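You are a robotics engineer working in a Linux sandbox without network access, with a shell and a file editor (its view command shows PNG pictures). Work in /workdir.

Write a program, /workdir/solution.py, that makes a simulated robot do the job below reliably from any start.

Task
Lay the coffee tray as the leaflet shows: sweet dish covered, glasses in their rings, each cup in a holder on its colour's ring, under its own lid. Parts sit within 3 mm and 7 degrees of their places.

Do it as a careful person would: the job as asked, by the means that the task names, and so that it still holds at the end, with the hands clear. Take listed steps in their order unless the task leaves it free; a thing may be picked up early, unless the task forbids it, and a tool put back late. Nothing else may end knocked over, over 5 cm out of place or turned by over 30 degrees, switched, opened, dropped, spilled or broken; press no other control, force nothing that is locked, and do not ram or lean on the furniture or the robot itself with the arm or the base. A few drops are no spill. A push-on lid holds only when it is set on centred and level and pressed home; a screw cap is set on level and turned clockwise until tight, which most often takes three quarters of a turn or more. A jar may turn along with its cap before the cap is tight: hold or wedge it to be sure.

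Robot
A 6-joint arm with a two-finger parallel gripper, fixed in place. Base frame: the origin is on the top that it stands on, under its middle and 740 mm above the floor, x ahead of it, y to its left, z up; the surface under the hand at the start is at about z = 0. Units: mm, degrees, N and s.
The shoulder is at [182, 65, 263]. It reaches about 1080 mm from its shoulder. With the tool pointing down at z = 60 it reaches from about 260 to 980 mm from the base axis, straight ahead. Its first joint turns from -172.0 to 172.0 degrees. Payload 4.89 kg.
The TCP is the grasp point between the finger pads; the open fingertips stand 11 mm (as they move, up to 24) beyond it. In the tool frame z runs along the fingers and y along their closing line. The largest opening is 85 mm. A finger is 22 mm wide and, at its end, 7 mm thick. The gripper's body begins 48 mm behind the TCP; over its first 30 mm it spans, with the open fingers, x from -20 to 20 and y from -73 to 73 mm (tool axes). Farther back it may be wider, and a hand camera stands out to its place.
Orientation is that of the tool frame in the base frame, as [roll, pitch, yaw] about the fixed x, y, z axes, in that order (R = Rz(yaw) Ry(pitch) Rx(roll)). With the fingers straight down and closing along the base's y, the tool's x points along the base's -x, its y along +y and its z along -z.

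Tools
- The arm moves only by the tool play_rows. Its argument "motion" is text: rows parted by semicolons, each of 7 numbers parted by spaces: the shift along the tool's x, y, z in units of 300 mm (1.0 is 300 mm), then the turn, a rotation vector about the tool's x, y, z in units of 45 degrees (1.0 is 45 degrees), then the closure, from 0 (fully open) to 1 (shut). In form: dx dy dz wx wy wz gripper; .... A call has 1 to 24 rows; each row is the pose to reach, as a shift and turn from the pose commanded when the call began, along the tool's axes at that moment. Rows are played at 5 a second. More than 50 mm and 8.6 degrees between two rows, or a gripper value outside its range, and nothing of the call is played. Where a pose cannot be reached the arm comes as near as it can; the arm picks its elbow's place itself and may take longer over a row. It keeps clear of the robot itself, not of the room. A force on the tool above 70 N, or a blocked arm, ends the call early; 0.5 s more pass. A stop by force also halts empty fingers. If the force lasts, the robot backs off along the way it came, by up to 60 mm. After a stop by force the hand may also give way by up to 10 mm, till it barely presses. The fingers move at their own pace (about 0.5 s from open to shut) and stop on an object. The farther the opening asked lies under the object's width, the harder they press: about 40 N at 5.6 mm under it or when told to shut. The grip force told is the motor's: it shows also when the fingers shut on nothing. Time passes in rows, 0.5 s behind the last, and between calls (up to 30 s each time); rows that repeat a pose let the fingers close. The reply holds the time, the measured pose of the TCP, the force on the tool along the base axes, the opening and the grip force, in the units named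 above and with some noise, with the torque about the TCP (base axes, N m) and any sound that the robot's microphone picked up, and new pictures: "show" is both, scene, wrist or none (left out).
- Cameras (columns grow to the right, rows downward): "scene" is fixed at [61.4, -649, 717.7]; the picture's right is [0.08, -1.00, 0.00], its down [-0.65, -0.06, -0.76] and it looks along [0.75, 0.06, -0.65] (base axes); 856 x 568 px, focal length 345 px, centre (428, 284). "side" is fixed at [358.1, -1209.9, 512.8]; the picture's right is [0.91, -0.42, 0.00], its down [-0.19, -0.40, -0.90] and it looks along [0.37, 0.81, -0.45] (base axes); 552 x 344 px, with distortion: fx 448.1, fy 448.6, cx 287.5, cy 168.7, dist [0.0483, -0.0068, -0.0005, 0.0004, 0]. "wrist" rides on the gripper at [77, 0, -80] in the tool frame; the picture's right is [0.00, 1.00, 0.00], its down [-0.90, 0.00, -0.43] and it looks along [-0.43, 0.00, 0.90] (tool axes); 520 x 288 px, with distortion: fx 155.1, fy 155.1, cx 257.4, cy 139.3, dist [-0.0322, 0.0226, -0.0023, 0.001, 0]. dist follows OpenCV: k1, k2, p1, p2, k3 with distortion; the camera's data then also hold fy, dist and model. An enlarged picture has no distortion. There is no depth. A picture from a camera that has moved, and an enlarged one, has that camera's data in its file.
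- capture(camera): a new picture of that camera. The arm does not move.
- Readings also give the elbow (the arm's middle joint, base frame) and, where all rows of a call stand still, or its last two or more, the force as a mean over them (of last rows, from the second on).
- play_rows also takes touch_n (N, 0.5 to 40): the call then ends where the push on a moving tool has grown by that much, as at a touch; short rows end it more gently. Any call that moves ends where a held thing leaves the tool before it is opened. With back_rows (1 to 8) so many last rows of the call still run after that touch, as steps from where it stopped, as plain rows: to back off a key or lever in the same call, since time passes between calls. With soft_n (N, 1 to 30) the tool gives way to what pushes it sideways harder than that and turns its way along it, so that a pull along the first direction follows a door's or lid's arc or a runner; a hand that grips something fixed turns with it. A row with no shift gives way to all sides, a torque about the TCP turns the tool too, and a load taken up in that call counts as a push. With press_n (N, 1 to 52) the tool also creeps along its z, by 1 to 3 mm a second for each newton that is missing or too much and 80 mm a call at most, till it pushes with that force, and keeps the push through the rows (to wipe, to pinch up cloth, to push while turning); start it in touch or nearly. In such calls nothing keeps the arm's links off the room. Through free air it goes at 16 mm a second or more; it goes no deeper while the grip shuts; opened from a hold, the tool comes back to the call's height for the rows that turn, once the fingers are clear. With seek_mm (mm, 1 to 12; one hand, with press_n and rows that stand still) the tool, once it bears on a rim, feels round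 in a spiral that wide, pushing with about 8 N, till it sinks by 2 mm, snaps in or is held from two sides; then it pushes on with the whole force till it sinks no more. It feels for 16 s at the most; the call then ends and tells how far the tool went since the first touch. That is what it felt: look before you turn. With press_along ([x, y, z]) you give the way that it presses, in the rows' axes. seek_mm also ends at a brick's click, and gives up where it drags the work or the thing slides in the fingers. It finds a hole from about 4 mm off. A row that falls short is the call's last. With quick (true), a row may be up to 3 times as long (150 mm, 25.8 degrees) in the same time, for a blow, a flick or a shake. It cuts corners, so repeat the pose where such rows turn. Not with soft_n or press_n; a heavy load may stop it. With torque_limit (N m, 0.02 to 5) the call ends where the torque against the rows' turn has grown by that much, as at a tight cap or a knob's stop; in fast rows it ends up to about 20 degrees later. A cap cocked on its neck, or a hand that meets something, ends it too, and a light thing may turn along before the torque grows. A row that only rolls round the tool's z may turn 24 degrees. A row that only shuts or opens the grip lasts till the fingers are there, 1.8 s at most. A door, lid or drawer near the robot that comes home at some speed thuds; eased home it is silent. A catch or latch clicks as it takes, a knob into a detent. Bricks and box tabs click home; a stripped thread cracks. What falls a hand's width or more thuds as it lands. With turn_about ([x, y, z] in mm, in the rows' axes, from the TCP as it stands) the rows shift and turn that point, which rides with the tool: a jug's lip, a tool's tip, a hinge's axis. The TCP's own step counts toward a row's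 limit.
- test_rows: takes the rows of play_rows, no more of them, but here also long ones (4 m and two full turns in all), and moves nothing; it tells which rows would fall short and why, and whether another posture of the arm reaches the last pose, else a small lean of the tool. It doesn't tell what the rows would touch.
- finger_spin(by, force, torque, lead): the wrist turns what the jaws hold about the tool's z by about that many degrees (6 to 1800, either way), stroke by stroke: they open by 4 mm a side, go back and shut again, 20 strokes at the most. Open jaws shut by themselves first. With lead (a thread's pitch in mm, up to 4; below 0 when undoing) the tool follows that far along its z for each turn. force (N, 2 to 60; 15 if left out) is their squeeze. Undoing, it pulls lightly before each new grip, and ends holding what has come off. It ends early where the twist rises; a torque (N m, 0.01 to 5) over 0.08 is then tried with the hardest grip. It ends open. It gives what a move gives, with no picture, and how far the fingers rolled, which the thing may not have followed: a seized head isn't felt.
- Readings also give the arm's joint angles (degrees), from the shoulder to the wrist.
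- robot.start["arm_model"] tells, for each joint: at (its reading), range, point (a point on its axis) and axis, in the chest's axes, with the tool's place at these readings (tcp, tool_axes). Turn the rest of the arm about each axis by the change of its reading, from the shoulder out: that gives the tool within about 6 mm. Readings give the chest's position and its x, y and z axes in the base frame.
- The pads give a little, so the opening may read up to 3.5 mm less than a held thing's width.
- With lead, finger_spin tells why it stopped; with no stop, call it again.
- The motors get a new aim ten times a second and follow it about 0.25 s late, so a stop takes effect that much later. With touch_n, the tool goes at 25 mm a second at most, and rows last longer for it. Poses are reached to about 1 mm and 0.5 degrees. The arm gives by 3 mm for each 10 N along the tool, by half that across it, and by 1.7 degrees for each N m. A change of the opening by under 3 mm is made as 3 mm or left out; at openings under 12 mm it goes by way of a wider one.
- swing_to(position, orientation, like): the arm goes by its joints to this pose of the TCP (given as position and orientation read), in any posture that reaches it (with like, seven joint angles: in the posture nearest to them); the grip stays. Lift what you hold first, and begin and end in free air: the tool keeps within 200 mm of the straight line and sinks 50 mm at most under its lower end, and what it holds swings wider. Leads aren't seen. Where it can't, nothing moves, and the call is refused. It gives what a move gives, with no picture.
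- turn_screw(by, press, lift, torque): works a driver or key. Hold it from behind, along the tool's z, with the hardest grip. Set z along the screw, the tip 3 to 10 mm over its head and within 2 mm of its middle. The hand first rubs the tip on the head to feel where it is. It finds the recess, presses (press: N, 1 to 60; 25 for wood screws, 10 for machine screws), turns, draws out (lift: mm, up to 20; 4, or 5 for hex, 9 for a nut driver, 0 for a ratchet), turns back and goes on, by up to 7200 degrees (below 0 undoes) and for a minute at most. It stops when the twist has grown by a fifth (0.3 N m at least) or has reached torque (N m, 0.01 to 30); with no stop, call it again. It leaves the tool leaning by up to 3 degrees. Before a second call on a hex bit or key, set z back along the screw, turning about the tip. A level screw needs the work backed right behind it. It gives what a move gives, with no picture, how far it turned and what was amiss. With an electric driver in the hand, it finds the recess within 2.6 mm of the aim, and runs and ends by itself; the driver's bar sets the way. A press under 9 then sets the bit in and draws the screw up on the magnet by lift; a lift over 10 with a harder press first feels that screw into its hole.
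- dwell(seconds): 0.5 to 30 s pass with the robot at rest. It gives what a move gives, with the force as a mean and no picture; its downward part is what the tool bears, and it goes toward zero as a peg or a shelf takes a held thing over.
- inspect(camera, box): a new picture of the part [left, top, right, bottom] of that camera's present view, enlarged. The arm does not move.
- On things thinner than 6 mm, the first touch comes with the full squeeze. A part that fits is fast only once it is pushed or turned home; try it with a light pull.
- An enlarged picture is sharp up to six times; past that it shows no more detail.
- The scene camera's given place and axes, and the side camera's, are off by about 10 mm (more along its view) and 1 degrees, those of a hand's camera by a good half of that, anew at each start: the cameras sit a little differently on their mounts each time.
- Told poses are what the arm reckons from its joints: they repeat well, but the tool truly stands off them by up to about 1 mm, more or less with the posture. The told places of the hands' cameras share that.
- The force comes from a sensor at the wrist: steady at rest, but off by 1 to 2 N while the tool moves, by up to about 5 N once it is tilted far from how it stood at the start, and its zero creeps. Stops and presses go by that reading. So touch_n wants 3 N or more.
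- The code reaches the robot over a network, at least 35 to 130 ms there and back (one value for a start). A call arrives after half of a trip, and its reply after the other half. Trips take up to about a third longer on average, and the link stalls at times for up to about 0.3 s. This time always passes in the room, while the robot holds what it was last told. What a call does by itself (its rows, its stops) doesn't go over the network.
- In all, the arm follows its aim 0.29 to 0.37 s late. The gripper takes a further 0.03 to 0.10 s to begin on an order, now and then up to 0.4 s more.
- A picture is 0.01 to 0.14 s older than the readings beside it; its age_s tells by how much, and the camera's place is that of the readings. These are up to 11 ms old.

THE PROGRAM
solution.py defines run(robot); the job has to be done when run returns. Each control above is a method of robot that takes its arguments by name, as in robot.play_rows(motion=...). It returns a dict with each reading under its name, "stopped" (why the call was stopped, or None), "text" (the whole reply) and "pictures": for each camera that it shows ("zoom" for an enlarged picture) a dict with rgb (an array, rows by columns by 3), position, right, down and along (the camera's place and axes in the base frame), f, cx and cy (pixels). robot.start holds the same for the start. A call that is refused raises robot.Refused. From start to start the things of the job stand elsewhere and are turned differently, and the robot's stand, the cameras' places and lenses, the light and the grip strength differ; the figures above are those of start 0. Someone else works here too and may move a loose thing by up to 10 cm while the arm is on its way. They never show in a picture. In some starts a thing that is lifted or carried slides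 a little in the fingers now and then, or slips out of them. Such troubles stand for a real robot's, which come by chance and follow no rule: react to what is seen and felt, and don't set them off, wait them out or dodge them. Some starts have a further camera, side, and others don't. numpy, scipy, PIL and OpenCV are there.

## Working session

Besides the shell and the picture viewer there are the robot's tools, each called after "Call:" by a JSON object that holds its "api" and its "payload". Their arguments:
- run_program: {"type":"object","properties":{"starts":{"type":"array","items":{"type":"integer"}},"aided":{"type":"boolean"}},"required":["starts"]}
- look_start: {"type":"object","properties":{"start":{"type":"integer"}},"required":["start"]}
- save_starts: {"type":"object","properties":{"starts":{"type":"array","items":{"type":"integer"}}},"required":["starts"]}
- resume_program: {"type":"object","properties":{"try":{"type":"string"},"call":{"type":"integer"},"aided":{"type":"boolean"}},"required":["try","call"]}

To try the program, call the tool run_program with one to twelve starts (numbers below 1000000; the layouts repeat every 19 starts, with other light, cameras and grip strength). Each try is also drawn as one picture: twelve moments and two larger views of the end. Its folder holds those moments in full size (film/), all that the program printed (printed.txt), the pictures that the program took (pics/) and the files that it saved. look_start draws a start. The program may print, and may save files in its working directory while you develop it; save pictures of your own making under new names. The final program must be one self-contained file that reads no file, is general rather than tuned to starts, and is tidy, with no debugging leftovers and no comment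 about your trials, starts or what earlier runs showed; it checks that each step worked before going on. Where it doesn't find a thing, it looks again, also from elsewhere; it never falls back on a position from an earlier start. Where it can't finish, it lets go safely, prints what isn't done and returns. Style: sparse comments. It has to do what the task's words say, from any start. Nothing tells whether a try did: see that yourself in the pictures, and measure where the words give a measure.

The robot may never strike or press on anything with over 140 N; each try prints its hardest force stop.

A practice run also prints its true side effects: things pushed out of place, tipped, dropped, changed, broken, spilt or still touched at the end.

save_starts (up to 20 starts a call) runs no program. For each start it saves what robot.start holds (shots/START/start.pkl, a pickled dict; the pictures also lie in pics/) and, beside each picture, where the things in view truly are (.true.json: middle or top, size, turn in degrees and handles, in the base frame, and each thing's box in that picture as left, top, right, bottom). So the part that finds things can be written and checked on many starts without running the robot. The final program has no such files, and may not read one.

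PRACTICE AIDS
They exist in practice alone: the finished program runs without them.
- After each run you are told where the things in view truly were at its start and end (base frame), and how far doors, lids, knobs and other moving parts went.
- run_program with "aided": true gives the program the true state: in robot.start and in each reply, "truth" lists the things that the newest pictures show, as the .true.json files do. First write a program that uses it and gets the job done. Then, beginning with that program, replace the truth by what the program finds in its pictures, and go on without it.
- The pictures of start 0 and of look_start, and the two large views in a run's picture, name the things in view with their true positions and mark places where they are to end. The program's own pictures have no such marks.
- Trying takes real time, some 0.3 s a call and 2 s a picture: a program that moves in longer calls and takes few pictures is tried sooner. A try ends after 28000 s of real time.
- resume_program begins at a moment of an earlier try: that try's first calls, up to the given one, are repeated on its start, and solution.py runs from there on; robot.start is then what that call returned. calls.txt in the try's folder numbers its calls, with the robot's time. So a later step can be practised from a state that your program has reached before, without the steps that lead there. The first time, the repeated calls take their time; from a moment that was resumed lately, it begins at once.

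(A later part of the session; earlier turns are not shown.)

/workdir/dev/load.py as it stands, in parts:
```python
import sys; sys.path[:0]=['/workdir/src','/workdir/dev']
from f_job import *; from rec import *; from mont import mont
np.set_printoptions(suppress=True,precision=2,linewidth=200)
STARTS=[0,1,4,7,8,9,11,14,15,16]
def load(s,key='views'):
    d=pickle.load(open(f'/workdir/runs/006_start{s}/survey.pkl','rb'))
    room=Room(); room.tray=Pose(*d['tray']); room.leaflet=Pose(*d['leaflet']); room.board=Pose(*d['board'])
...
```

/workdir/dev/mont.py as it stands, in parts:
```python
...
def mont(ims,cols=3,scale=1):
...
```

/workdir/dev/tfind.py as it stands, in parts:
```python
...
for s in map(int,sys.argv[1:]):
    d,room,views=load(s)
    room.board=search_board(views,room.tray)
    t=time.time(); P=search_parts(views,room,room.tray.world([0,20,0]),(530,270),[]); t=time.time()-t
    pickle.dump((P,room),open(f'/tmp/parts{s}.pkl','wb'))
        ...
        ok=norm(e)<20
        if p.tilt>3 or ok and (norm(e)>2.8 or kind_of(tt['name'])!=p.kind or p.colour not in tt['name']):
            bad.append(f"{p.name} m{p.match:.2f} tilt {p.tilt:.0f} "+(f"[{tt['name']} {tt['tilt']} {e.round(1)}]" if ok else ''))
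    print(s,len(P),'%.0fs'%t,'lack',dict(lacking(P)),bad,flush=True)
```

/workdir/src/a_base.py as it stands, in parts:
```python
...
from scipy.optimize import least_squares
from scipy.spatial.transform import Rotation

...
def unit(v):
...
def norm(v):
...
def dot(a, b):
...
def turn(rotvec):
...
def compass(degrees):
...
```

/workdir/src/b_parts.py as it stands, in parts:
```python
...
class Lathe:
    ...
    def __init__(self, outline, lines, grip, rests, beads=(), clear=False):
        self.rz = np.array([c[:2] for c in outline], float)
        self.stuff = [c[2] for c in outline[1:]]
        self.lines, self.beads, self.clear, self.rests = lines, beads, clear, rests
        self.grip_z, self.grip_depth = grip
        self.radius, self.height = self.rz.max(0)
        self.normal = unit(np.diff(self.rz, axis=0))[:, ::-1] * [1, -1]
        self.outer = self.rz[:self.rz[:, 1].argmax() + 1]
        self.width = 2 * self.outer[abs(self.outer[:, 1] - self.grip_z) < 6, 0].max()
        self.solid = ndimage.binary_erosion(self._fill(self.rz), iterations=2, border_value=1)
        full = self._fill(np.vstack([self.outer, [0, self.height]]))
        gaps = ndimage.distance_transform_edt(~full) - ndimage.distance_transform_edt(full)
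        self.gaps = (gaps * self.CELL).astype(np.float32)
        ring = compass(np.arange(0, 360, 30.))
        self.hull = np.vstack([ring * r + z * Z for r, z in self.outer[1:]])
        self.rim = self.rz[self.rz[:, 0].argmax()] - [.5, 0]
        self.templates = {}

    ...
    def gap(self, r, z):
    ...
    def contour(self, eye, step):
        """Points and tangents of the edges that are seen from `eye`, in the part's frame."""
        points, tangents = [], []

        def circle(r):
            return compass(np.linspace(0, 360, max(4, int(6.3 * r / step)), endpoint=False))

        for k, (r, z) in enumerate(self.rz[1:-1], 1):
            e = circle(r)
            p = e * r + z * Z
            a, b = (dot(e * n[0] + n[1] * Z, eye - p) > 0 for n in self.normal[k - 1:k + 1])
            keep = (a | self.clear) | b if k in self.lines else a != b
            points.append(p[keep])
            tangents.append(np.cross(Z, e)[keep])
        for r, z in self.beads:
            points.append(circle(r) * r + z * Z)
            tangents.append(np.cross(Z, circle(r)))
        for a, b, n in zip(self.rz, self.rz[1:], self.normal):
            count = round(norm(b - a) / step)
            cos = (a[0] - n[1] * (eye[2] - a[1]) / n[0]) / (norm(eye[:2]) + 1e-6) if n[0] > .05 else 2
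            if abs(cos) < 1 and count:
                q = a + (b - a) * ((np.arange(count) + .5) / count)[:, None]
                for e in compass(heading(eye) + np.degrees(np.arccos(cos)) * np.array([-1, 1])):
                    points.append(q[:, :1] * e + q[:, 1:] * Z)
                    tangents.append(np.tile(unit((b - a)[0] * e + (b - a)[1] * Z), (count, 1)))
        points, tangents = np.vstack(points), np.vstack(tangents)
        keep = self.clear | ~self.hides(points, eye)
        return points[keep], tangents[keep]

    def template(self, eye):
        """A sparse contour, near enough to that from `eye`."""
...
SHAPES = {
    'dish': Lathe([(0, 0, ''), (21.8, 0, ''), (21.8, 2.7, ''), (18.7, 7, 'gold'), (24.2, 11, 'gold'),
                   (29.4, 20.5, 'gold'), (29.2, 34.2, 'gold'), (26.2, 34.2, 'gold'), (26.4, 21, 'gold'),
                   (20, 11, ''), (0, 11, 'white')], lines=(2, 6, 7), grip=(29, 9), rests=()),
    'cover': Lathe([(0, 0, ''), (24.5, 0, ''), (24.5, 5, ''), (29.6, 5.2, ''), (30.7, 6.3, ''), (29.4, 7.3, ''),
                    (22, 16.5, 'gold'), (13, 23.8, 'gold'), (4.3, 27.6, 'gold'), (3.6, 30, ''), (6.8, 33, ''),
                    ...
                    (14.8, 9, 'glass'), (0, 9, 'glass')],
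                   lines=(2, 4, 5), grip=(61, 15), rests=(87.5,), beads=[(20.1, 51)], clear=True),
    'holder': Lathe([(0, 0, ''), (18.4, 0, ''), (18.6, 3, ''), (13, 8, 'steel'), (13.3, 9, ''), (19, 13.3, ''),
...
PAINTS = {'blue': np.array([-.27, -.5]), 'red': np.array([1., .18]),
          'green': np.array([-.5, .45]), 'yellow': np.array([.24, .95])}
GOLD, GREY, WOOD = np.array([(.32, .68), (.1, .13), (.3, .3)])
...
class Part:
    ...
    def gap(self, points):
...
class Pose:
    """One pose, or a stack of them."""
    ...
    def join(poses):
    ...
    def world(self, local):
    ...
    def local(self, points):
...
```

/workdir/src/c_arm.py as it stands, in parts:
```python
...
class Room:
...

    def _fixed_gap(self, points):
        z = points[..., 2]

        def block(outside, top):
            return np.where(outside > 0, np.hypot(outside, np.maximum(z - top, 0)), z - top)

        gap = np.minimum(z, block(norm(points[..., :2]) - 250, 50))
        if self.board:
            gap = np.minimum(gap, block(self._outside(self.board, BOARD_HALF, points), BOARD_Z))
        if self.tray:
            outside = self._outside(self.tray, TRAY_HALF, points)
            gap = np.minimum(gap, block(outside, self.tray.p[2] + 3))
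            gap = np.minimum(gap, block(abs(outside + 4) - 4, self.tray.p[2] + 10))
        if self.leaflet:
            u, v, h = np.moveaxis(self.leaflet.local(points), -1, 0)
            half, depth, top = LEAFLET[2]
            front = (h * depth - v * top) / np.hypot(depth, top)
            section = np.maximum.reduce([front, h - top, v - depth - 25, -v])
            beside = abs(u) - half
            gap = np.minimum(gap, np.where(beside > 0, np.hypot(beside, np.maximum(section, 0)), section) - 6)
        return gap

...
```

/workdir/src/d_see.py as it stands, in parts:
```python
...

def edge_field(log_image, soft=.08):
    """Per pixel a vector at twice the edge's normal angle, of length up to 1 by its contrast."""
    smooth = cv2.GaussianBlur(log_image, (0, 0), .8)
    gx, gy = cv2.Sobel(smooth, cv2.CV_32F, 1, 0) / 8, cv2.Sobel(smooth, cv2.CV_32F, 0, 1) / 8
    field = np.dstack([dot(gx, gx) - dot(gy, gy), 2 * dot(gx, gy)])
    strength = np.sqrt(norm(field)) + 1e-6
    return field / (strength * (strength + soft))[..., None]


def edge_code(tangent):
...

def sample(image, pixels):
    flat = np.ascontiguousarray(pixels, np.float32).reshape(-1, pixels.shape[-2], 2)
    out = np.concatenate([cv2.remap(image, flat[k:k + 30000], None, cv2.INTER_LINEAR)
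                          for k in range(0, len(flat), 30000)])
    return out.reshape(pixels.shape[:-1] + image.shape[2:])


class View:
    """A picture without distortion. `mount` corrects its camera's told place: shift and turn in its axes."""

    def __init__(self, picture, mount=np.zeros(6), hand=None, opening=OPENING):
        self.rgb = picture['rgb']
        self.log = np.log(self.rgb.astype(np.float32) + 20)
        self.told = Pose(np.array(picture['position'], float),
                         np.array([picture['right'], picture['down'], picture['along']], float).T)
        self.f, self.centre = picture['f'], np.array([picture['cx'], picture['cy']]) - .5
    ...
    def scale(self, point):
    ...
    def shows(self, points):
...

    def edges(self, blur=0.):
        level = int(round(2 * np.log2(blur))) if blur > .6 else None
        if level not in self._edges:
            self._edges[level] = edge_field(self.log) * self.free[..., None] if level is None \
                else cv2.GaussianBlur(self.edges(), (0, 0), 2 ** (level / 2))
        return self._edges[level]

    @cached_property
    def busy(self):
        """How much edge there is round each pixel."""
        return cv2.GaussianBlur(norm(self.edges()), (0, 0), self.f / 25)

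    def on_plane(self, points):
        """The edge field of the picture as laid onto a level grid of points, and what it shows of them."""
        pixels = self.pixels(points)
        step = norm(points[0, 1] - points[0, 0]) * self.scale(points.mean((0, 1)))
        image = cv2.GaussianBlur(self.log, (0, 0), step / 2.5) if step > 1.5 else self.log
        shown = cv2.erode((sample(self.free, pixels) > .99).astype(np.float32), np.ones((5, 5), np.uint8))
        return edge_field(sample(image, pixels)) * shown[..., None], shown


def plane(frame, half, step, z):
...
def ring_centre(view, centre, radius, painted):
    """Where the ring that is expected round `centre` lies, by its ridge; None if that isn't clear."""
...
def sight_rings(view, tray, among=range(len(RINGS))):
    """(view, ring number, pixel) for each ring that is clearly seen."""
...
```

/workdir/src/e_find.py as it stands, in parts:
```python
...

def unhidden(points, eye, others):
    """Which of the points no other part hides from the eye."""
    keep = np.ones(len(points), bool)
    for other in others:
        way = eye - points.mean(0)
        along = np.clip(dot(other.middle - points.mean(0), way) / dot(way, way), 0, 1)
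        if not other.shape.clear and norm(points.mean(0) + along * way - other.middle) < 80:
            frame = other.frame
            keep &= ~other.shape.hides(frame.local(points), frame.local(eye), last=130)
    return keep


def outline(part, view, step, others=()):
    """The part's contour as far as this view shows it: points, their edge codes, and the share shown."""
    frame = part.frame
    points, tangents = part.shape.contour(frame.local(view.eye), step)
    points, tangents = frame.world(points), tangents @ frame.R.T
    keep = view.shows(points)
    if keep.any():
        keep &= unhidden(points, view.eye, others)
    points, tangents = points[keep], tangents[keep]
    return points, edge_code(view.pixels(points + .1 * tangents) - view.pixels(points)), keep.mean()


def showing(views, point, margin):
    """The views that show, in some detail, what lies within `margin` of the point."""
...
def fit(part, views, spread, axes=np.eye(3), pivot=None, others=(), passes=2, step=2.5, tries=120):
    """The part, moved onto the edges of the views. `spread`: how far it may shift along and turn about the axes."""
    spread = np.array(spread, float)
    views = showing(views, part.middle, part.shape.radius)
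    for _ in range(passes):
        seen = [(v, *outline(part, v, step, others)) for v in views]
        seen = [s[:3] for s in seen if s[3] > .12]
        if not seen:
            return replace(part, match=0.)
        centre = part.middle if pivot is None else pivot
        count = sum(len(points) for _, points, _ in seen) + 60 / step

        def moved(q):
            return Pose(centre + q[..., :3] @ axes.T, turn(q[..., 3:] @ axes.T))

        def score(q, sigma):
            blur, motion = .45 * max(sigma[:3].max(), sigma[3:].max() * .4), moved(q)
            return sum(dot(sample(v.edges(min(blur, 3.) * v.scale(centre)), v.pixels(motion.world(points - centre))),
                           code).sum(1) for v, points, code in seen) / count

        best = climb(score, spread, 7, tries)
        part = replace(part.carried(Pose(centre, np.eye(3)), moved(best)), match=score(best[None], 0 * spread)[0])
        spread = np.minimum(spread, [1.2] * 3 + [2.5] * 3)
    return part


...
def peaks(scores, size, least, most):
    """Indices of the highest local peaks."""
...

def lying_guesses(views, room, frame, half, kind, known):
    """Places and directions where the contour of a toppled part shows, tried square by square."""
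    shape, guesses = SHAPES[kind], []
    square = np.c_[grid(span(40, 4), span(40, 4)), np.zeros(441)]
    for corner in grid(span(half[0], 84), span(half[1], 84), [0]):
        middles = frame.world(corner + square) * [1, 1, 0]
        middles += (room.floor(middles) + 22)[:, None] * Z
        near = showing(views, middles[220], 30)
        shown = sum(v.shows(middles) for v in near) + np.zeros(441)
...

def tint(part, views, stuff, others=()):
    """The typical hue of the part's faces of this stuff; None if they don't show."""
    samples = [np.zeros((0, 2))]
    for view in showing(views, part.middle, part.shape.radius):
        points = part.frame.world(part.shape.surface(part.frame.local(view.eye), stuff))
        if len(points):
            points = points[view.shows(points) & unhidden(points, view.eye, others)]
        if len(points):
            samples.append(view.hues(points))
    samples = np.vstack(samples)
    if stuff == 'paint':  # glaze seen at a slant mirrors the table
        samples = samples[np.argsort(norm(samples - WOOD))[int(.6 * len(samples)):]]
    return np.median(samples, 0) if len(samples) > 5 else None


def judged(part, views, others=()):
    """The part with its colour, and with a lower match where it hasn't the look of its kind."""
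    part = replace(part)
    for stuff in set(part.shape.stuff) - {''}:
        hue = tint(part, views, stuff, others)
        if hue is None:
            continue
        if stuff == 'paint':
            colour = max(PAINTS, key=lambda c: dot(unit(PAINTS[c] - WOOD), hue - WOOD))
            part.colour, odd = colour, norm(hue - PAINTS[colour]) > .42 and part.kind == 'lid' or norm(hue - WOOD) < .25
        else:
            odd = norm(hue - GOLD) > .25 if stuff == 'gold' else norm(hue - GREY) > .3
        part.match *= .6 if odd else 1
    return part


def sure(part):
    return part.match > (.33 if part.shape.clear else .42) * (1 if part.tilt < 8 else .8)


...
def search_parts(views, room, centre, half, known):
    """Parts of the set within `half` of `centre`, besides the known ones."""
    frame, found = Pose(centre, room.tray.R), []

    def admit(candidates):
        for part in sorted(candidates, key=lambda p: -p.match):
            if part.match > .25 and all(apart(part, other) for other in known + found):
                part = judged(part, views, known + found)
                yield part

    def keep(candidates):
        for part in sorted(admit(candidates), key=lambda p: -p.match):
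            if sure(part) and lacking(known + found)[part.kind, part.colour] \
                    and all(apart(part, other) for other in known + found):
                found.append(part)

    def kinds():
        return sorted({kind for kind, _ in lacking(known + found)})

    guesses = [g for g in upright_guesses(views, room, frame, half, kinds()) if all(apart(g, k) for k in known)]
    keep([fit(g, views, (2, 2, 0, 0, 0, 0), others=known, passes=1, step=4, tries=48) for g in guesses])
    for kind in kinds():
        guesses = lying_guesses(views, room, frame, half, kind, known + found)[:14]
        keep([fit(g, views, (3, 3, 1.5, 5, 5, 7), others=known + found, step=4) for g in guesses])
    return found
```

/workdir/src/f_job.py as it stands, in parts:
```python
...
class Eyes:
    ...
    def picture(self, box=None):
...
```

View /tmp/m.png

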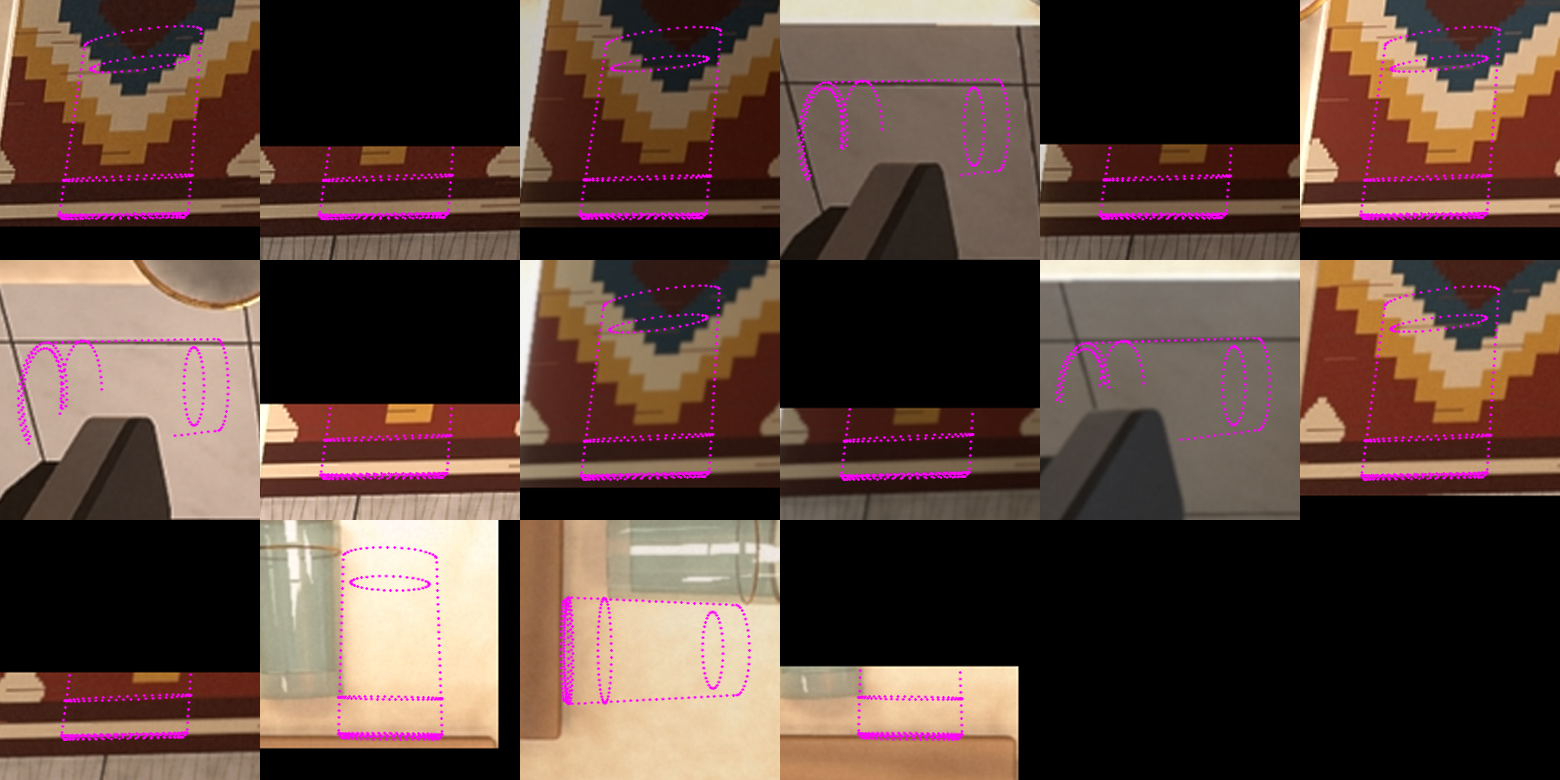

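```bash
cd /workdir; python - <<'E'
s=open('/workdir/src/e_find.py').read()
s=s.replace('''def outline(part, view, step, others=()):
    """The part's contour as far as this view shows it: points, their edge codes, and the share shown."""''','''def coded(view, points, tangents, step):
    """Edge codes for contour points, shortened where the points crowd in the picture."""
    pixels = view.pixels(points)
    code = edge_code(view.pixels(points + .1 * tangents) - pixels)
    near = np.exp(-cdist(pixels, pixels, 'sqeuclidean') / (.6 * step * view.scale(points.mean(0))) ** 2)
    return code / (near * np.maximum(code @ code.T, 0)).sum(1, keepdims=True)


def outline(part, view, step, others=()):
    """The part's contour as far as this view shows it: points, their edge codes, and the share shown."""''')
s=s.replace('''    keep = view.shows(points)
    if keep.any():
        keep &= unhidden(points, view.eye, others)
    points, tangents = points[keep], tangents[keep]
    return points, edge_code(view.pixels(points + .1 * tangents) - view.pixels(points)), keep.mean()
''','''    keep = view.shows(points) & unhidden(points, view.eye, others)
    return points[keep], coded(view, points, tangents, step)[keep], keep.mean()
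''')
s=s.replace("count = sum(len(points) for _, points, _ in seen) + 60 / step","count = sum(norm(code).sum() for _, _, code in seen) + 40 / step")
old=s[s.index("def lying_guesses"):s.index("def tint(")]
new='''def standing_out(views, room, points):
    """Which points, in the views that show them, have another hue than the floor has there."""
    shown = np.array([v.shows(points) & (v.f > .7 * norm(points - v.eye)) for v in views])
    hues = np.array([sample(v.soft_hues, v.pixels(points)) for v in views])
    floors, odd = room.floor(points), np.zeros(shown.shape)
    for floor in np.unique(floors[shown.any(0)]):
        here = floors == floor
        odd[:, here] = norm(hues[:, here] - np.median(hues[shown & here], 0)) > .085
    return (odd * shown).sum(0) > .6 * shown.sum(0)


def lying_guesses(views, room, middles, kind):
    """Toppled parts, with their middles at some of these points, whose contours show best."""
    shape, guesses = SHAPES[kind], []
    squares = np.unique(middles[:, :2] // 70, axis=0, return_inverse=True)[1].ravel()
    for group in (middles[squares == k] for k in np.unique(squares)):
        near, best = showing(views, group.mean(0), 30), []
        for tilt, yaw in product(shape.rests, range(0, 360, 15)):
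            axis = turn(tilt * compass(yaw)) @ Z
            part = Part(kind, group.mean(0) - axis * shape.height / 2, axis)
            frame, hull, shifts = part.frame, part.hull, group - part.middle
            hull = hull[np.argsort(hull[:, 2])[:24]] + shifts[:, None]
            shifts[:, 2] += (room.floor(hull) - hull[..., 2]).max(1)
            total, count = np.zeros(len(group)), 15
            for view in near:
                points, tangents = shape.template(frame.local(view.eye))
                points = frame.world(points)
                code, pixels = coded(view, points, tangents @ frame.R.T, 6), view.pixels(points + shifts[:, None])
                total += np.einsum('pnk,nk->p', sample(view.edges(1.5 * view.scale(part.foot)), pixels), code)
                count = count + sample(view.free, pixels) @ norm(code)
            k = np.argmax(total / count)
            best.append(replace(part, foot=part.foot + shifts[k], match=(total / count)[k]))
        guesses += sorted(best, key=lambda p: -p.match)[:4]
    return sorted(guesses, key=lambda p: -p.match)


'''
s=s.replace(old,new)
s=s.replace('''            colour = max(PAINTS, key=lambda c: dot(unit(PAINTS[c] - WOOD), hue - WOOD))
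            part.colour, odd = colour, norm(hue - PAINTS[colour]) > .42 and part.kind == 'lid' or norm(hue - WOOD) < .25
''','''            strength, part.colour = max((dot(unit(paint - WOOD), hue - WOOD), c) for c, paint in PAINTS.items())
            odd = strength < (.42 if part.kind == 'lid' else .22)
''')
s=s.replace('''    for kind in kinds():
        guesses = lying_guesses(views, room, frame, half, kind, known + found)[:14]
''','''    middles = plane(frame, half, 4, 0).reshape(-1, 3)
    middles[:, 2] = room.floor(middles) + 22
    middles = middles[(room.fixed_gap(middles) > 10) & standing_out(views, room, middles)]
    for kind in kinds():
        for part in known + found:
            middles = middles[part.gap(middles) > 12]
        guesses = lying_guesses(views, room, middles, kind)[:14]
        LOG.append((kind, len(middles), guesses))  # DEV
''')
s=s.replace("def unhidden","LOG = []  # DEV\ndef unhidden",1)
open('/workdir/src/e_find.py','w').write(s)
s=open('/workdir/src/d_see.py').read()
old=s[s.index("    @cached_property\n    def busy"):s.index("    def on_plane")]
s=s.replace(old,'''    @cached_property
    def soft_hues(self):
        return cv2.GaussianBlur(-np.diff(self.log), (0, 0), self.f / 70)

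''')
open('/workdir/src/d_see.py','w').write(s)
s=open('/workdir/src/a_base.py').read()
s=s.replace("from scipy.spatial.transform","from scipy.spatial.distance import cdist\nfrom scipy.spatial.transform")
open('/workdir/src/a_base.py','w').write(s)
s=open('/workdir/src/c_arm.py').read()
s=s.replace("_fixed_gap","fixed_gap")
open('/workdir/src/c_arm.py','w').write(s)
s=open('/workdir/src/b_parts.py').read()
s=s.replace("lines=(2, 4, 5), grip=(61, 15)","lines=(2, 4), grip=(61, 15)")
open('/workdir/src/b_parts.py','w').write(s)
s=open('/workdir/dev/tfind.py').read()
s=s.replace("room.tray.world([0,20,0]),(530,270)","room.tray.world([0,35,0]),(530,250)")
s=s.replace("bad,flush","bad,[(k,n) for k,n,_ in LOG],'min',{k:round(float(min([p.match for p in P if p.kind==k and p.tilt<3]+[1])),2) for k in SHAPES},flush").replace("    d,room,views","    LOG.clear(); d,room,views")
open('/workdir/dev/tfind.py','w').write(s)
E
(OMP_NUM_THREADS=1 python dev/tfind.py 1 4 7 8 0 > /tmp/o1 2>&1 & OMP_NUM_THREADS=1 python dev/tfind.py 11 14 15 16 9 > /tmp/o2 2>&1; wait); cat /tmp/o1 /tmp/o2; python dev/showp.py 1 4 8 14 16 >/dev/null
```

```text
Traceback (most recent call last):
  File "/workdir/dev/tfind.py", line 7, in <module>
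    t=time.time(); P=search_parts(views,room,room.tray.world([0,35,0]),(530,250),[]); t=time.time()-t
                     ~~~~~~~~~~~~^^^^^^^^^^^^^^^^^^^^^^^^^^^^^^^^^^^^^^^^^^^^^^^^^^^
  File "/workdir/src/e_find.py", line 204, in search_parts
    middles = middles[(room.fixed_gap(middles) > 10) & standing_out(views, room, middles)]
                                                       ~~~~~~~~~~~~^^^^^^^^^^^^^^^^^^^^^^
  File "/workdir/src/e_find.py", line 103, in standing_out
    shown = np.array([v.shows(points) & (v.f > .7 * norm(points - v.eye)) for v in views])
                      ~~~~~~~^^^^^^^^
  File "/workdir/src/d_see.py", line 62, in shows
    return sample(self.free, self.pixels(points)) > .9
           ~~~~~~^^^^^^^^^^^^^^^^^^^^^^^^^^^^^^^^
  File "/workdir/src/d_see.py", line 22, in sample
    out = np.concatenate([cv2.remap(image, flat[k:k + 30000], None, cv2.INTER_LINEAR)
                          ~~~~~~~~~^^^^^^^^^^^^^^^^^^^^^^^^^^^^^^^^^^^^^^^^^^^^^^^^^^
cv2.error: OpenCV(4.12.0) /io/opencv/modules/imgproc/src/imgwarp.cpp:1713: error: (-215:Assertion failed) dst.cols < SHRT_MAX && dst.rows < SHRT_MAX && src.cols < SHRT_MAX && src.rows < SHRT_MAX in function 'remap'

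Traceback (most recent call last):
  File "/workdir/dev/tfind.py", line 7, in <module>
    t=time.time(); P=search_parts(views,room,room.tray.world([0,35,0]),(530,250),[]); t=time.time()-t
                     ~~~~~~~~~~~~^^^^^^^^^^^^^^^^^^^^^^^^^^^^^^^^^^^^^^^^^^^^^^^^^^^
  File "/workdir/src/e_find.py", line 204, in search_parts
    middles = middles[(room.fixed_gap(middles) > 10) & standing_out(views, room, middles)]
                                                       ~~~~~~~~~~~~^^^^^^^^^^^^^^^^^^^^^^
  File "/workdir/src/e_find.py", line 103, in standing_out
    shown = np.array([v.shows(points) & (v.f > .7 * norm(points - v.eye)) for v in views])
                      ~~~~~~~^^^^^^^^
  File "/workdir/src/d_see.py", line 62, in shows
    return sample(self.free, self.pixels(points)) > .9
           ~~~~~~^^^^^^^^^^^^^^^^^^^^^^^^^^^^^^^^
  File "/workdir/src/d_see.py", line 22, in sample
    out = np.concatenate([cv2.remap(image, flat[k:k + 30000], None, cv2.INTER_LINEAR)
                          ~~~~~~~~~^^^^^^^^^^^^^^^^^^^^^^^^^^^^^^^^^^^^^^^^^^^^^^^^^^
cv2.error: OpenCV(4.12.0) /io/opencv/modules/imgproc/src/imgwarp.cpp:1713: error: (-215:Assertion failed) dst.cols < SHRT_MAX && dst.rows < SHRT_MAX && src.cols < SHRT_MAX && src.rows < SHRT_MAX in function 'remap'
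```

View /tmp/m.png

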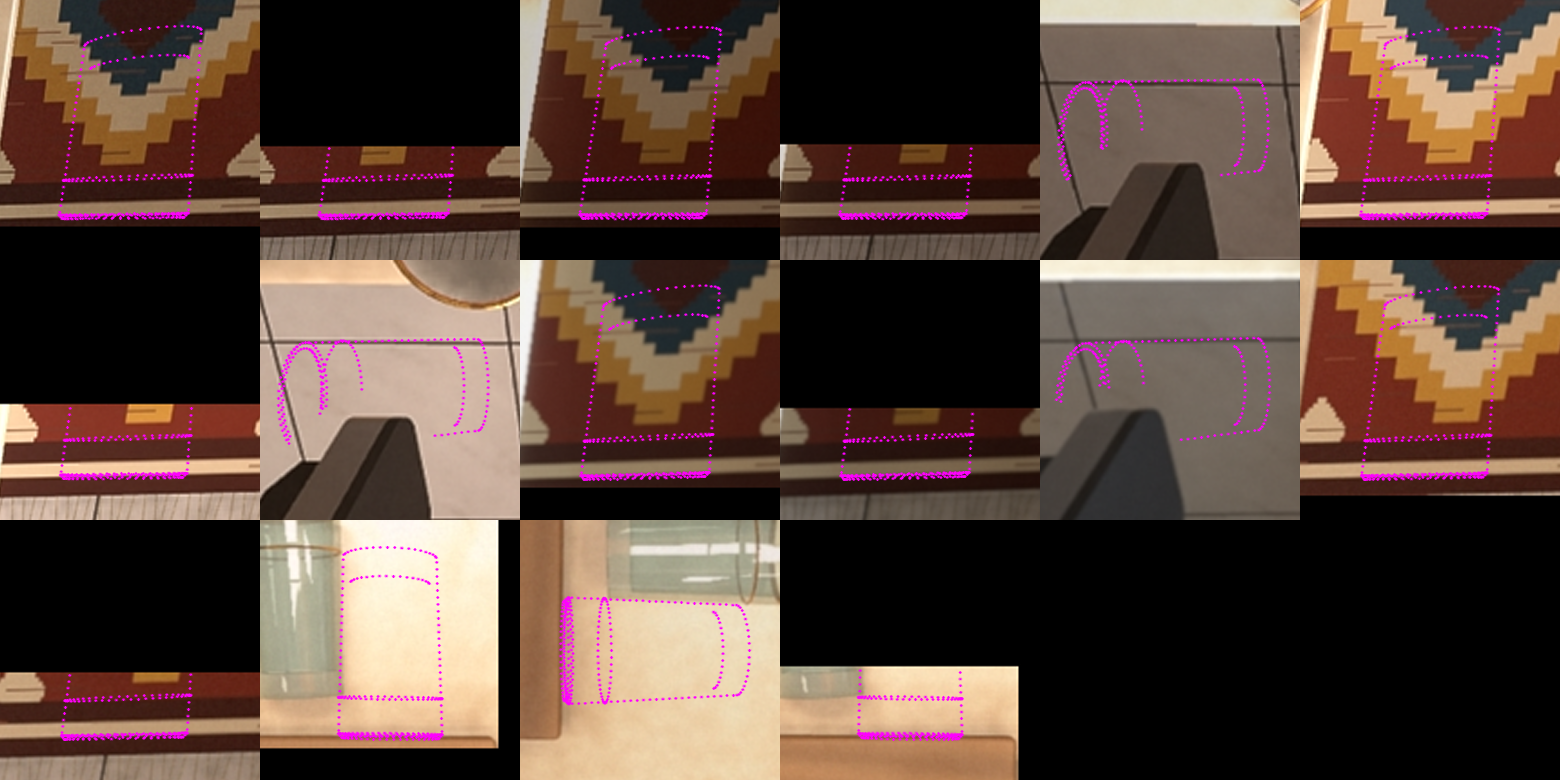

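```bash
cd /workdir; python - <<'E'
s=open('/workdir/src/d_see.py').read()
old=s[s.index("def sample"):s.index("class View")]
s=s.replace(old,'''def sample(image, pixels):
    count = pixels.size // 2
    flat = np.zeros((count // 512 + 1, 512, 2), np.float32)
    flat.reshape(-1, 2)[:count] = pixels.reshape(-1, 2)
    out = cv2.remap(image, flat, None, cv2.INTER_LINEAR).reshape((-1,) + image.shape[2:])
    return out[:count].reshape(pixels.shape[:-1] + image.shape[2:])


''')
open('/workdir/src/d_see.py','w').write(s)
s=open('/workdir/src/b_parts.py').read()
s=s.replace("keep = (a | self.clear) | b if k in self.lines else a != b","keep = (a | self.clear) | b if k in self.lines else (a != b) & (k < len(self.outer))")
open('/workdir/src/b_parts.py','w').write(s)
E
(OMP_NUM_THREADS=1 python dev/tfind.py 1 4 7 8 0 > /tmp/o1 2>&1 & OMP_NUM_THREADS=1 python dev/tfind.py 11 14 15 16 9 > /tmp/o2 2>&1; wait); cat /tmp/o1 /tmp/o2; python dev/showp.py 1 4 8 14 16 >/dev/null
```

```text
1 18 19s lack {} ['glass m0.32 tilt 88 [small water glass 88 [-0.6 -1.3  1.1]]', 'holder m0.41 tilt 77 [cup holder 77 [-1.1 -1.   0.8]]'] [('glass', 3570), ('holder', 3440)] min {'dish': 0.59, 'cover': 0.49, 'glass': 0.5, 'holder': 0.56, 'cup': 0.6, 'lid': 0.55}
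4 18 27s lack {} ['blue cup m0.58 tilt 83 [blue porcelain cup 83 [1.3 0.2 1.3]]', 'glass m0.33 tilt 88 [small water glass 88 [ 0.7 -0.8 -0.9]]'] [('cup', 3610), ('glass', 3422)] min {'dish': 0.56, 'cover': 0.52, 'glass': 0.42, 'holder': 0.55, 'cup': 0.57, 'lid': 0.55}
7 18 21s lack {} ['yellow lid m0.50 tilt 28 [yellow cup lid 27 [-0.8 -0.2  0.3]]'] [('lid', 2890)] min {'dish': 0.59, 'cover': 0.46, 'glass': 0.41, 'holder': 0.53, 'cup': 0.52, 'lid': 0.57}
8 18 19s lack {} ['glass m0.41 tilt 88 '] [('glass', 4548)] min {'dish': 0.53, 'cover': 0.57, 'glass': 0.46, 'holder': 0.56, 'cup': 0.52, 'lid': 0.58}
0 18 11s lack {} [] [] min {'dish': 0.6, 'cover': 0.59, 'glass': 0.46, 'holder': 0.51, 'cup': 0.51, 'lid': 0.59}
11 18 22s lack {} ['blue cup m0.57 tilt 83 [blue porcelain cup 83 [ 1.8 -0.5  0.5]]', 'green lid m0.57 tilt 25 [green cup lid 25 [-0.1 -1.9 -1. ]]'] [('cup', 2242), ('lid', 2032)] min {'dish': 0.56, 'cover': 0.46, 'glass': 0.39, 'holder': 0.49, 'cup': 0.53, 'lid': 0.55}
14 18 16s lack {} ['glass m0.28 tilt 88 [small water glass 88 [ 0.8 -1.2  0.1]]'] [('glass', 2617)] min {'dish': 0.59, 'cover': 0.48, 'glass': 0.43, 'holder': 0.54, 'cup': 0.53, 'lid': 0.57}
15 18 29s lack {} ['red cup m0.61 tilt 67 [red porcelain cup 66 [ 1.5 -1.6  0.8]]', 'yellow lid m0.62 tilt 25 [yellow cup lid 25 [ 0.5 -0.7 -0.2]]'] [('cup', 2649), ('lid', 2452)] min {'dish': 0.5, 'cover': 0.52, 'glass': 0.44, 'holder': 0.57, 'cup': 0.57, 'lid': 0.56}
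16 18 26s lack {} ['yellow cup m0.59 tilt 85 [yellow porcelain cup 83 [-0.6  0.9  1.8]]', 'glass m0.39 tilt 88 [small water glass 88 [-0.9  0.4  0.9]]', 'glass m0.37 tilt 86 '] [('cup', 3216), ('glass', 3008)] min {'dish': 0.59, 'cover': 0.49, 'glass': 0.45, 'holder': 0.55, 'cup': 0.53, 'lid': 0.61}
9 18 11s lack {} [] [] min {'dish': 0.54, 'cover': 0.48, 'glass': 0.44, 'holder': 0.54, 'cup': 0.53, 'lid': 0.54}
```

```bash
cd /workdir; cat > /tmp/t.py <<'E'
import sys; sys.path[:0]=['/workdir/dev']
from load import *
import d_see
cv2.setNumThreads(1)
soft=float(sys.argv[1]); d_see.edge_field.__defaults__=(soft,)
for s in [1,4,8,14,16]:
    d,_,views=load(s); P,room=pickle.load(open(f'/tmp/parts{s}.pkl','rb'))
    T=[p for p in P if p.kind=='glass' and p.tilt>60]; K=[p for p in P if p not in T]
    frame=Pose(room.tray.world([0,35,0]),room.tray.R)
    m=plane(frame,(530,250),4,0).reshape(-1,3); m[:,2]=room.floor(m)+22
    m=m[(room.fixed_gap(m)>10)&standing_out(views,room,m)]
    for p in K: m=m[p.gap(m)>12]
    G=lying_guesses(views,room,m,'glass')[:20]
    F=[judged(fit(g,views,(3,3,1.5,5,5,7),others=K,step=4),views,K) for g in G]
    tag=lambda f:'T' if any(norm(f.middle-t.middle)<4 and f.axis@t.axis>.9 for t in T) else 'n' if any(norm(f.middle-t.middle)<30 for t in T) else '-'
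    print(soft,s,' '.join(f'{tag(f)}{g.match:.2f}>{f.match:.2f}' for g,f in list(zip(G,F))[:14]))
E
(OMP_NUM_THREADS=1 python /tmp/t.py .08 > /tmp/o1 2>&1 & OMP_NUM_THREADS=1 python /tmp/t.py .04 > /tmp/o2 2>&1; wait); cat /tmp/o1 /tmp/o2
```

```text
0.08 1 -0.17>0.15 -0.17>0.14 -0.17>0.15 -0.17>0.19 -0.17>0.14 -0.16>0.14 -0.16>0.14 -0.15>0.13 -0.15>0.12 -0.15>0.18 -0.15>0.13 T0.15>0.33 -0.14>0.13 -0.14>0.11
0.08 4 -0.19>0.16 -0.19>0.17 T0.18>0.33 -0.18>0.16 -0.17>0.16 -0.16>0.14 -0.16>0.14 -0.16>0.16 -0.16>0.17 -0.16>0.15 -0.15>0.16 -0.15>0.26 -0.15>0.14 -0.14>0.14
0.08 8 -0.19>0.18 T0.19>0.41 -0.17>0.18 -0.17>0.15 -0.17>0.15 -0.16>0.15 -0.16>0.18 -0.16>0.13 -0.16>0.13 -0.15>0.16 -0.15>0.13 -0.15>0.14 -0.14>0.17 -0.14>0.15
0.08 14 -0.20>0.16 -0.18>0.17 -0.18>0.15 -0.17>0.17 -0.17>0.15 -0.16>0.17 -0.16>0.12 -0.16>0.19 -0.15>0.16 T0.15>0.28 -0.15>0.16 -0.15>0.15 -0.14>0.14 -0.14>0.11
0.08 16 T0.20>0.37 T0.18>0.39 -0.17>0.14 -0.16>0.17 -0.16>0.14 -0.16>0.15 -0.15>0.18 -0.15>0.16 -0.15>0.14 n0.15>0.21 -0.14>0.14 -0.14>0.16 -0.14>0.15 -0.14>0.13
0.04 1 -0.21>0.16 -0.21>0.18 -0.20>0.22 -0.20>0.17 -0.20>0.17 T0.20>0.43 -0.19>0.17 -0.19>0.18 -0.18>0.17 -0.18>0.16 -0.18>0.21 -0.18>0.14 T0.17>0.43 -0.17>0.14
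0.04 4 T0.25>0.43 -0.24>0.19 -0.22>0.20 -0.21>0.19 -0.21>0.19 -0.20>0.19 -0.19>0.19 -0.19>0.18 -0.19>0.16 -0.18>0.20 -0.18>0.19 -0.18>0.17 n0.17>0.22 -0.17>0.18
0.04 8 T0.25>0.51 -0.23>0.21 -0.21>0.21 -0.20>0.18 -0.20>0.21 -0.19>0.17 -0.19>0.21 -0.19>0.18 -0.18>0.17 -0.18>0.15 -0.18>0.17 -0.18>0.18 n0.18>0.24 -0.18>0.21
0.04 14 -0.25>0.20 -0.22>0.20 -0.22>0.18 T0.21>0.39 -0.21>0.18 -0.21>0.20 -0.20>0.20 -0.19>0.22 -0.19>0.14 -0.19>0.20 -0.18>0.20 -0.18>0.18 -0.18>0.17 n0.18>0.29
0.04 16 T0.26>0.47 T0.23>0.49 -0.21>0.17 -0.20>0.20 n0.20>0.28 -0.20>0.18 -0.19>0.16 -0.19>0.21 -0.18>0.17 -0.18>0.19 n0.18>0.30 -0.18>0.18 -0.17>0.19 -0.17>0.23
```

```bash
cd /workdir; python - <<'E'
s=open('/workdir/src/e_find.py').read()
old=s[s.index("def standing_out"):s.index("def lying_guesses")]
s=s.replace(old,'''def paint_strength(hues):
    return (hues - WOOD) @ unit(np.array(list(PAINTS.values())) - WOOD).T


def looks_like(hues, stuff, kind):
    if stuff == 'paint':
        return paint_strength(hues).max(-1) > (.42 if kind == 'lid' else .22)
    return norm(hues - GOLD) < .25 if stuff == 'gold' else norm(hues - GREY) < .3


def standing_out(views, room, points, kind):
    """Which points, in most views that show them, have a hue of this kind of part and not the floor's."""
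    shown = np.array([v.shows(points) & (v.f > .7 * norm(points - v.eye)) for v in views])
    hues = np.array([sample(v.soft_hues, v.pixels(points)) for v in views])
    odd = np.any([looks_like(hues, stuff, '') for stuff in SHAPES[kind].stuffs], 0)
    floors = room.floor(points)
    for floor in np.unique(floors[shown.any(0)]):
        here = floors == floor
        odd[:, here] &= norm(hues[:, here] - np.median(hues[shown & here], 0)) > .075
    return (odd & shown).sum(0) > .6 * shown.sum(0)


''')
old=s[s.index("    for stuff in set(part.shape.stuff) - {''}:"):s.index("def sure")]
s=s.replace(old,'''    for stuff in part.shape.stuffs:
        hue = tint(part, views, stuff, others)
        if hue is not None:
            part.match *= 1 if looks_like(hue, stuff, part.kind) else .6
            if stuff == 'paint':
                part.colour = list(PAINTS)[paint_strength(hue).argmax()]
    return part


''')
s=s.replace('''    middles = middles[(room.fixed_gap(middles) > 10) & standing_out(views, room, middles)]
    for kind in kinds():
        for part in known + found:
            middles = middles[part.gap(middles) > 12]
        guesses = lying_guesses(views, room, middles, kind)[:14]
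        LOG.append((kind, len(middles), guesses))  # DEV
''','''    for kind in kinds():
        likely = standing_out(views, room, middles, kind) & (room.fixed_gap(middles) > 10)
        for part in known + found:
            likely &= part.gap(middles) > 12
        guesses = lying_guesses(views, room, middles[likely], kind)[:24]
        LOG.append((kind, int(likely.sum()), guesses))  # DEV
''')
s=s.replace("(.33 if part.shape.clear else .42) * (1 if part.tilt < 8 else .8)","(.39 if part.shape.clear else .48) * (1 if part.tilt < 8 else .82)")
open('/workdir/src/e_find.py','w').write(s)
s=open('/workdir/src/b_parts.py').read()
s=s.replace("        self.lines, self.beads","        self.stuffs = sorted(set(self.stuff) - {''})\n        self.lines, self.beads")
open('/workdir/src/b_parts.py','w').write(s)
s=open('/workdir/src/d_see.py').read()
s=s.replace("def edge_field(log_image, soft=.08)","def edge_field(log_image, soft=.04)")
open('/workdir/src/d_see.py','w').write(s)
s=open('/workdir/dev/tfind.py').read()
s=s.replace("[(k,n) for k,n,_ in LOG]","[(k,n,[i for i,g in enumerate(G) if any(norm(g.middle-p.middle)<8 and g.axis@p.axis>.9 for p in P)]) for k,n,G in LOG]")
s=s.replace("if p.tilt>3 or","if p.tilt>3 and p.kind=='glass' or")
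open('/workdir/dev/tfind.py','w').write(s)
E
(OMP_NUM_THREADS=1 python dev/tfind.py 1 4 7 8 0 > /tmp/o1 2>&1 & OMP_NUM_THREADS=1 python dev/tfind.py 11 14 15 16 9 > /tmp/o2 2>&1; wait); cat /tmp/o1 /tmp/o2
```

```text
1 18 29s lack {} ['glass m0.41 tilt 88 [small water glass 88 [-0.6 -1.3  1. ]]'] [('glass', 3242, [1, 4]), ('holder', 3105, [3, 5, 8])] min {'dish': 0.67, 'cover': 0.58, 'glass': 0.61, 'holder': 0.66, 'cup': 0.7, 'lid': 0.64}
4 18 36s lack {} ['glass m0.43 tilt 88 [small water glass 88 [ 0.8 -0.7 -0.9]]'] [('cup', 4121, [0, 5, 6, 10]), ('glass', 3705, [0, 12])] min {'dish': 0.65, 'cover': 0.61, 'glass': 0.51, 'holder': 0.63, 'cup': 0.67, 'lid': 0.65}
7 18 22s lack {} [] [('lid', 1539, [0, 1, 2, 3])] min {'dish': 0.68, 'cover': 0.56, 'glass': 0.51, 'holder': 0.61, 'cup': 0.63, 'lid': 0.67}
8 18 21s lack {} ['glass m0.52 tilt 88 '] [('glass', 4072, [0, 13, 22])] min {'dish': 0.62, 'cover': 0.66, 'glass': 0.57, 'holder': 0.64, 'cup': 0.62, 'lid': 0.67}
0 18 13s lack {} [] [] min {'dish': 0.7, 'cover': 0.69, 'glass': 0.56, 'holder': 0.59, 'cup': 0.6, 'lid': 0.69}
11 18 30s lack {} [] [('cup', 1966, [0, 1, 4, 19]), ('lid', 752, [0, 1, 2, 3])] min {'dish': 0.68, 'cover': 0.53, 'glass': 0.49, 'holder': 0.58, 'cup': 0.63, 'lid': 0.63}
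14 18 20s lack {} ['glass m0.39 tilt 88 [small water glass 88 [ 0.8 -1.1  0. ]]'] [('glass', 2499, [2])] min {'dish': 0.7, 'cover': 0.58, 'glass': 0.55, 'holder': 0.64, 'cup': 0.65, 'lid': 0.67}
15 18 31s lack {} [] [('cup', 2467, [0, 1, 2, 3, 4, 8, 10, 11]), ('lid', 1024, [0, 1, 2, 3, 4, 5, 6, 7])] min {'dish': 0.58, 'cover': 0.61, 'glass': 0.54, 'holder': 0.66, 'cup': 0.68, 'lid': 0.65}
16 18 29s lack {} ['glass m0.49 tilt 88 [small water glass 88 [-0.8  0.4  1. ]]', 'glass m0.47 tilt 86 '] [('cup', 2904, [0, 1, 2, 3]), ('glass', 2419, [0, 1, 7])] min {'dish': 0.69, 'cover': 0.59, 'glass': 0.54, 'holder': 0.64, 'cup': 0.63, 'lid': 0.7}
9 18 13s lack {} [] [] min {'dish': 0.64, 'cover': 0.56, 'glass': 0.55, 'holder': 0.62, 'cup': 0.63, 'lid': 0.61}
```

```bash
cd /workdir; cat > /tmp/t.py <<'E'
import sys; sys.path[:0]=['/workdir/dev']
from load import *
from scipy.optimize import minimize
data=[]
res=[[] for _ in range(9)]
for s in STARTS:
    d,room,views=load(s,'cal'); data.append((room.tray,views[1:]))
    for v in views:
        for _,k,px in sight_rings(v,room.tray):
            c=ring_centre(v,room.tray.world(RINGS[k]),RING_RADII[k],k<4); res[k].append(room.tray.local(c)-RINGS[k])
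for k in range(9): print(k,np.mean(res[k],0)[:2],np.std(res[k],0)[:2])
e=compass(np.arange(0,360,4.))
# edge strength over (r,z) for near and far sides
rs=np.arange(15,28,.2); zs=np.arange(-3,9,.25)
ims=[]
for ks in ([0,1,2,3],[4,5,6,7],[8]):
    M=np.zeros((2,len(zs),len(rs))); N=np.zeros(2)
    for tray,views in data:
        for v in views:
            for k in ks:
                c=tray.world(RINGS[k]*[1,1,0]); 
                P=c+e[None,None]*rs[None,:,None,None]+zs[:,None,None,None]*Z
                mid=c+21*e; ok=v.shows(mid)&v.shows(mid+5*e)
                code=edge_code(v.pixels(mid+.1*np.cross(Z,e))-v.pixels(mid))
                S=dot(sample(v.edges(),v.pixels(P)),code)
                side=dot(e,v.eye-mid)>0
                for j,m in enumerate((side&ok,~side&ok)): M[j]+=S[...,m].sum(-1); N[j]+=m.sum()
    for m in list(M/N[:,None,None])+[M.sum(0)/N.sum()]:
        im=cv2.applyColorMap(np.clip(m[::-1]/m.max()*255,0,255).astype(np.uint8),cv2.COLORMAP_JET); ims.append(cv2.resize(im,(65*6,48*6),interpolation=cv2.INTER_NEAREST))
        print(ks,[(round(rs[i],1),round(zs[j],2),round(m[j,i],2)) for j,i in peaks(m,5,.1,4)])
cv2.imwrite('/tmp/m.png',mont(ims,3))
E
python /tmp/t.py | sed 's/np.float64//g'
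```

```text
0 [-0.31 -0.15] [0.49 0.19]
1 [-0.1   0.43] [0.3  0.34]
2 [ 0.24 -0.22] [0.31 0.17]
3 [0.07 0.1 ] [0.27 0.24]
4 [ 0.26 -0.25] [0.35 0.65]
5 [-0.07  0.19] [0.39 0.64]
6 [0.07 0.15] [0.41 0.41]
7 [-0.26 -0.31] [0.3  0.61]
8 [-0.03 -0.27] [0.65 0.46]
[0, 1, 2, 3] [((23.2), (0.75), (0.84)), ((23.2), (4.75), (0.82)), ((19.4), (3.25), (0.81))]
[0, 1, 2, 3] [((19.0), (1.0), (0.85)), ((23.0), (4.0), (0.83)), ((20.8), (4.75), (0.83))]
[0, 1, 2, 3] [((23.4), (1.5), (0.83)), ((23.0), (4.0), (0.83)), ((19.0), (1.0), (0.83)), ((20.2), (5.5), (0.81))]
[4, 5, 6, 7] [((22.6), (1.0), (0.77)), ((20.4), (1.75), (0.75)), ((21.2), (6.0), (0.7)), ((17.8), (1.5), (0.63))]
[4, 5, 6, 7] [((19.6), (5.25), (0.77)), ((17.6), (1.25), (0.76)), ((27.6), (2.25), (0.2)), ((27.8), (8.75), (0.17))]
[4, 5, 6, 7] [((20.8), (3.0), (0.72)), ((19.8), (4.75), (0.72)), ((17.6), (1.25), (0.7)), ((22.6), (1.25), (0.7))]
[8] [((23.8), (1.0), (0.76)), ((24.4), (6.5), (0.74)), ((26.2), (0.5), (0.71)), ((26.8), (5.25), (0.69))]
[8] [((22.8), (5.25), (0.78)), ((24.2), (2.5), (0.78)), ((21.4), (0.25), (0.75)), ((22.2), (-1.5), (0.75))]
[8] [((24.2), (2.5), (0.77)), ((22.6), (-2.25), (0.73))]
```

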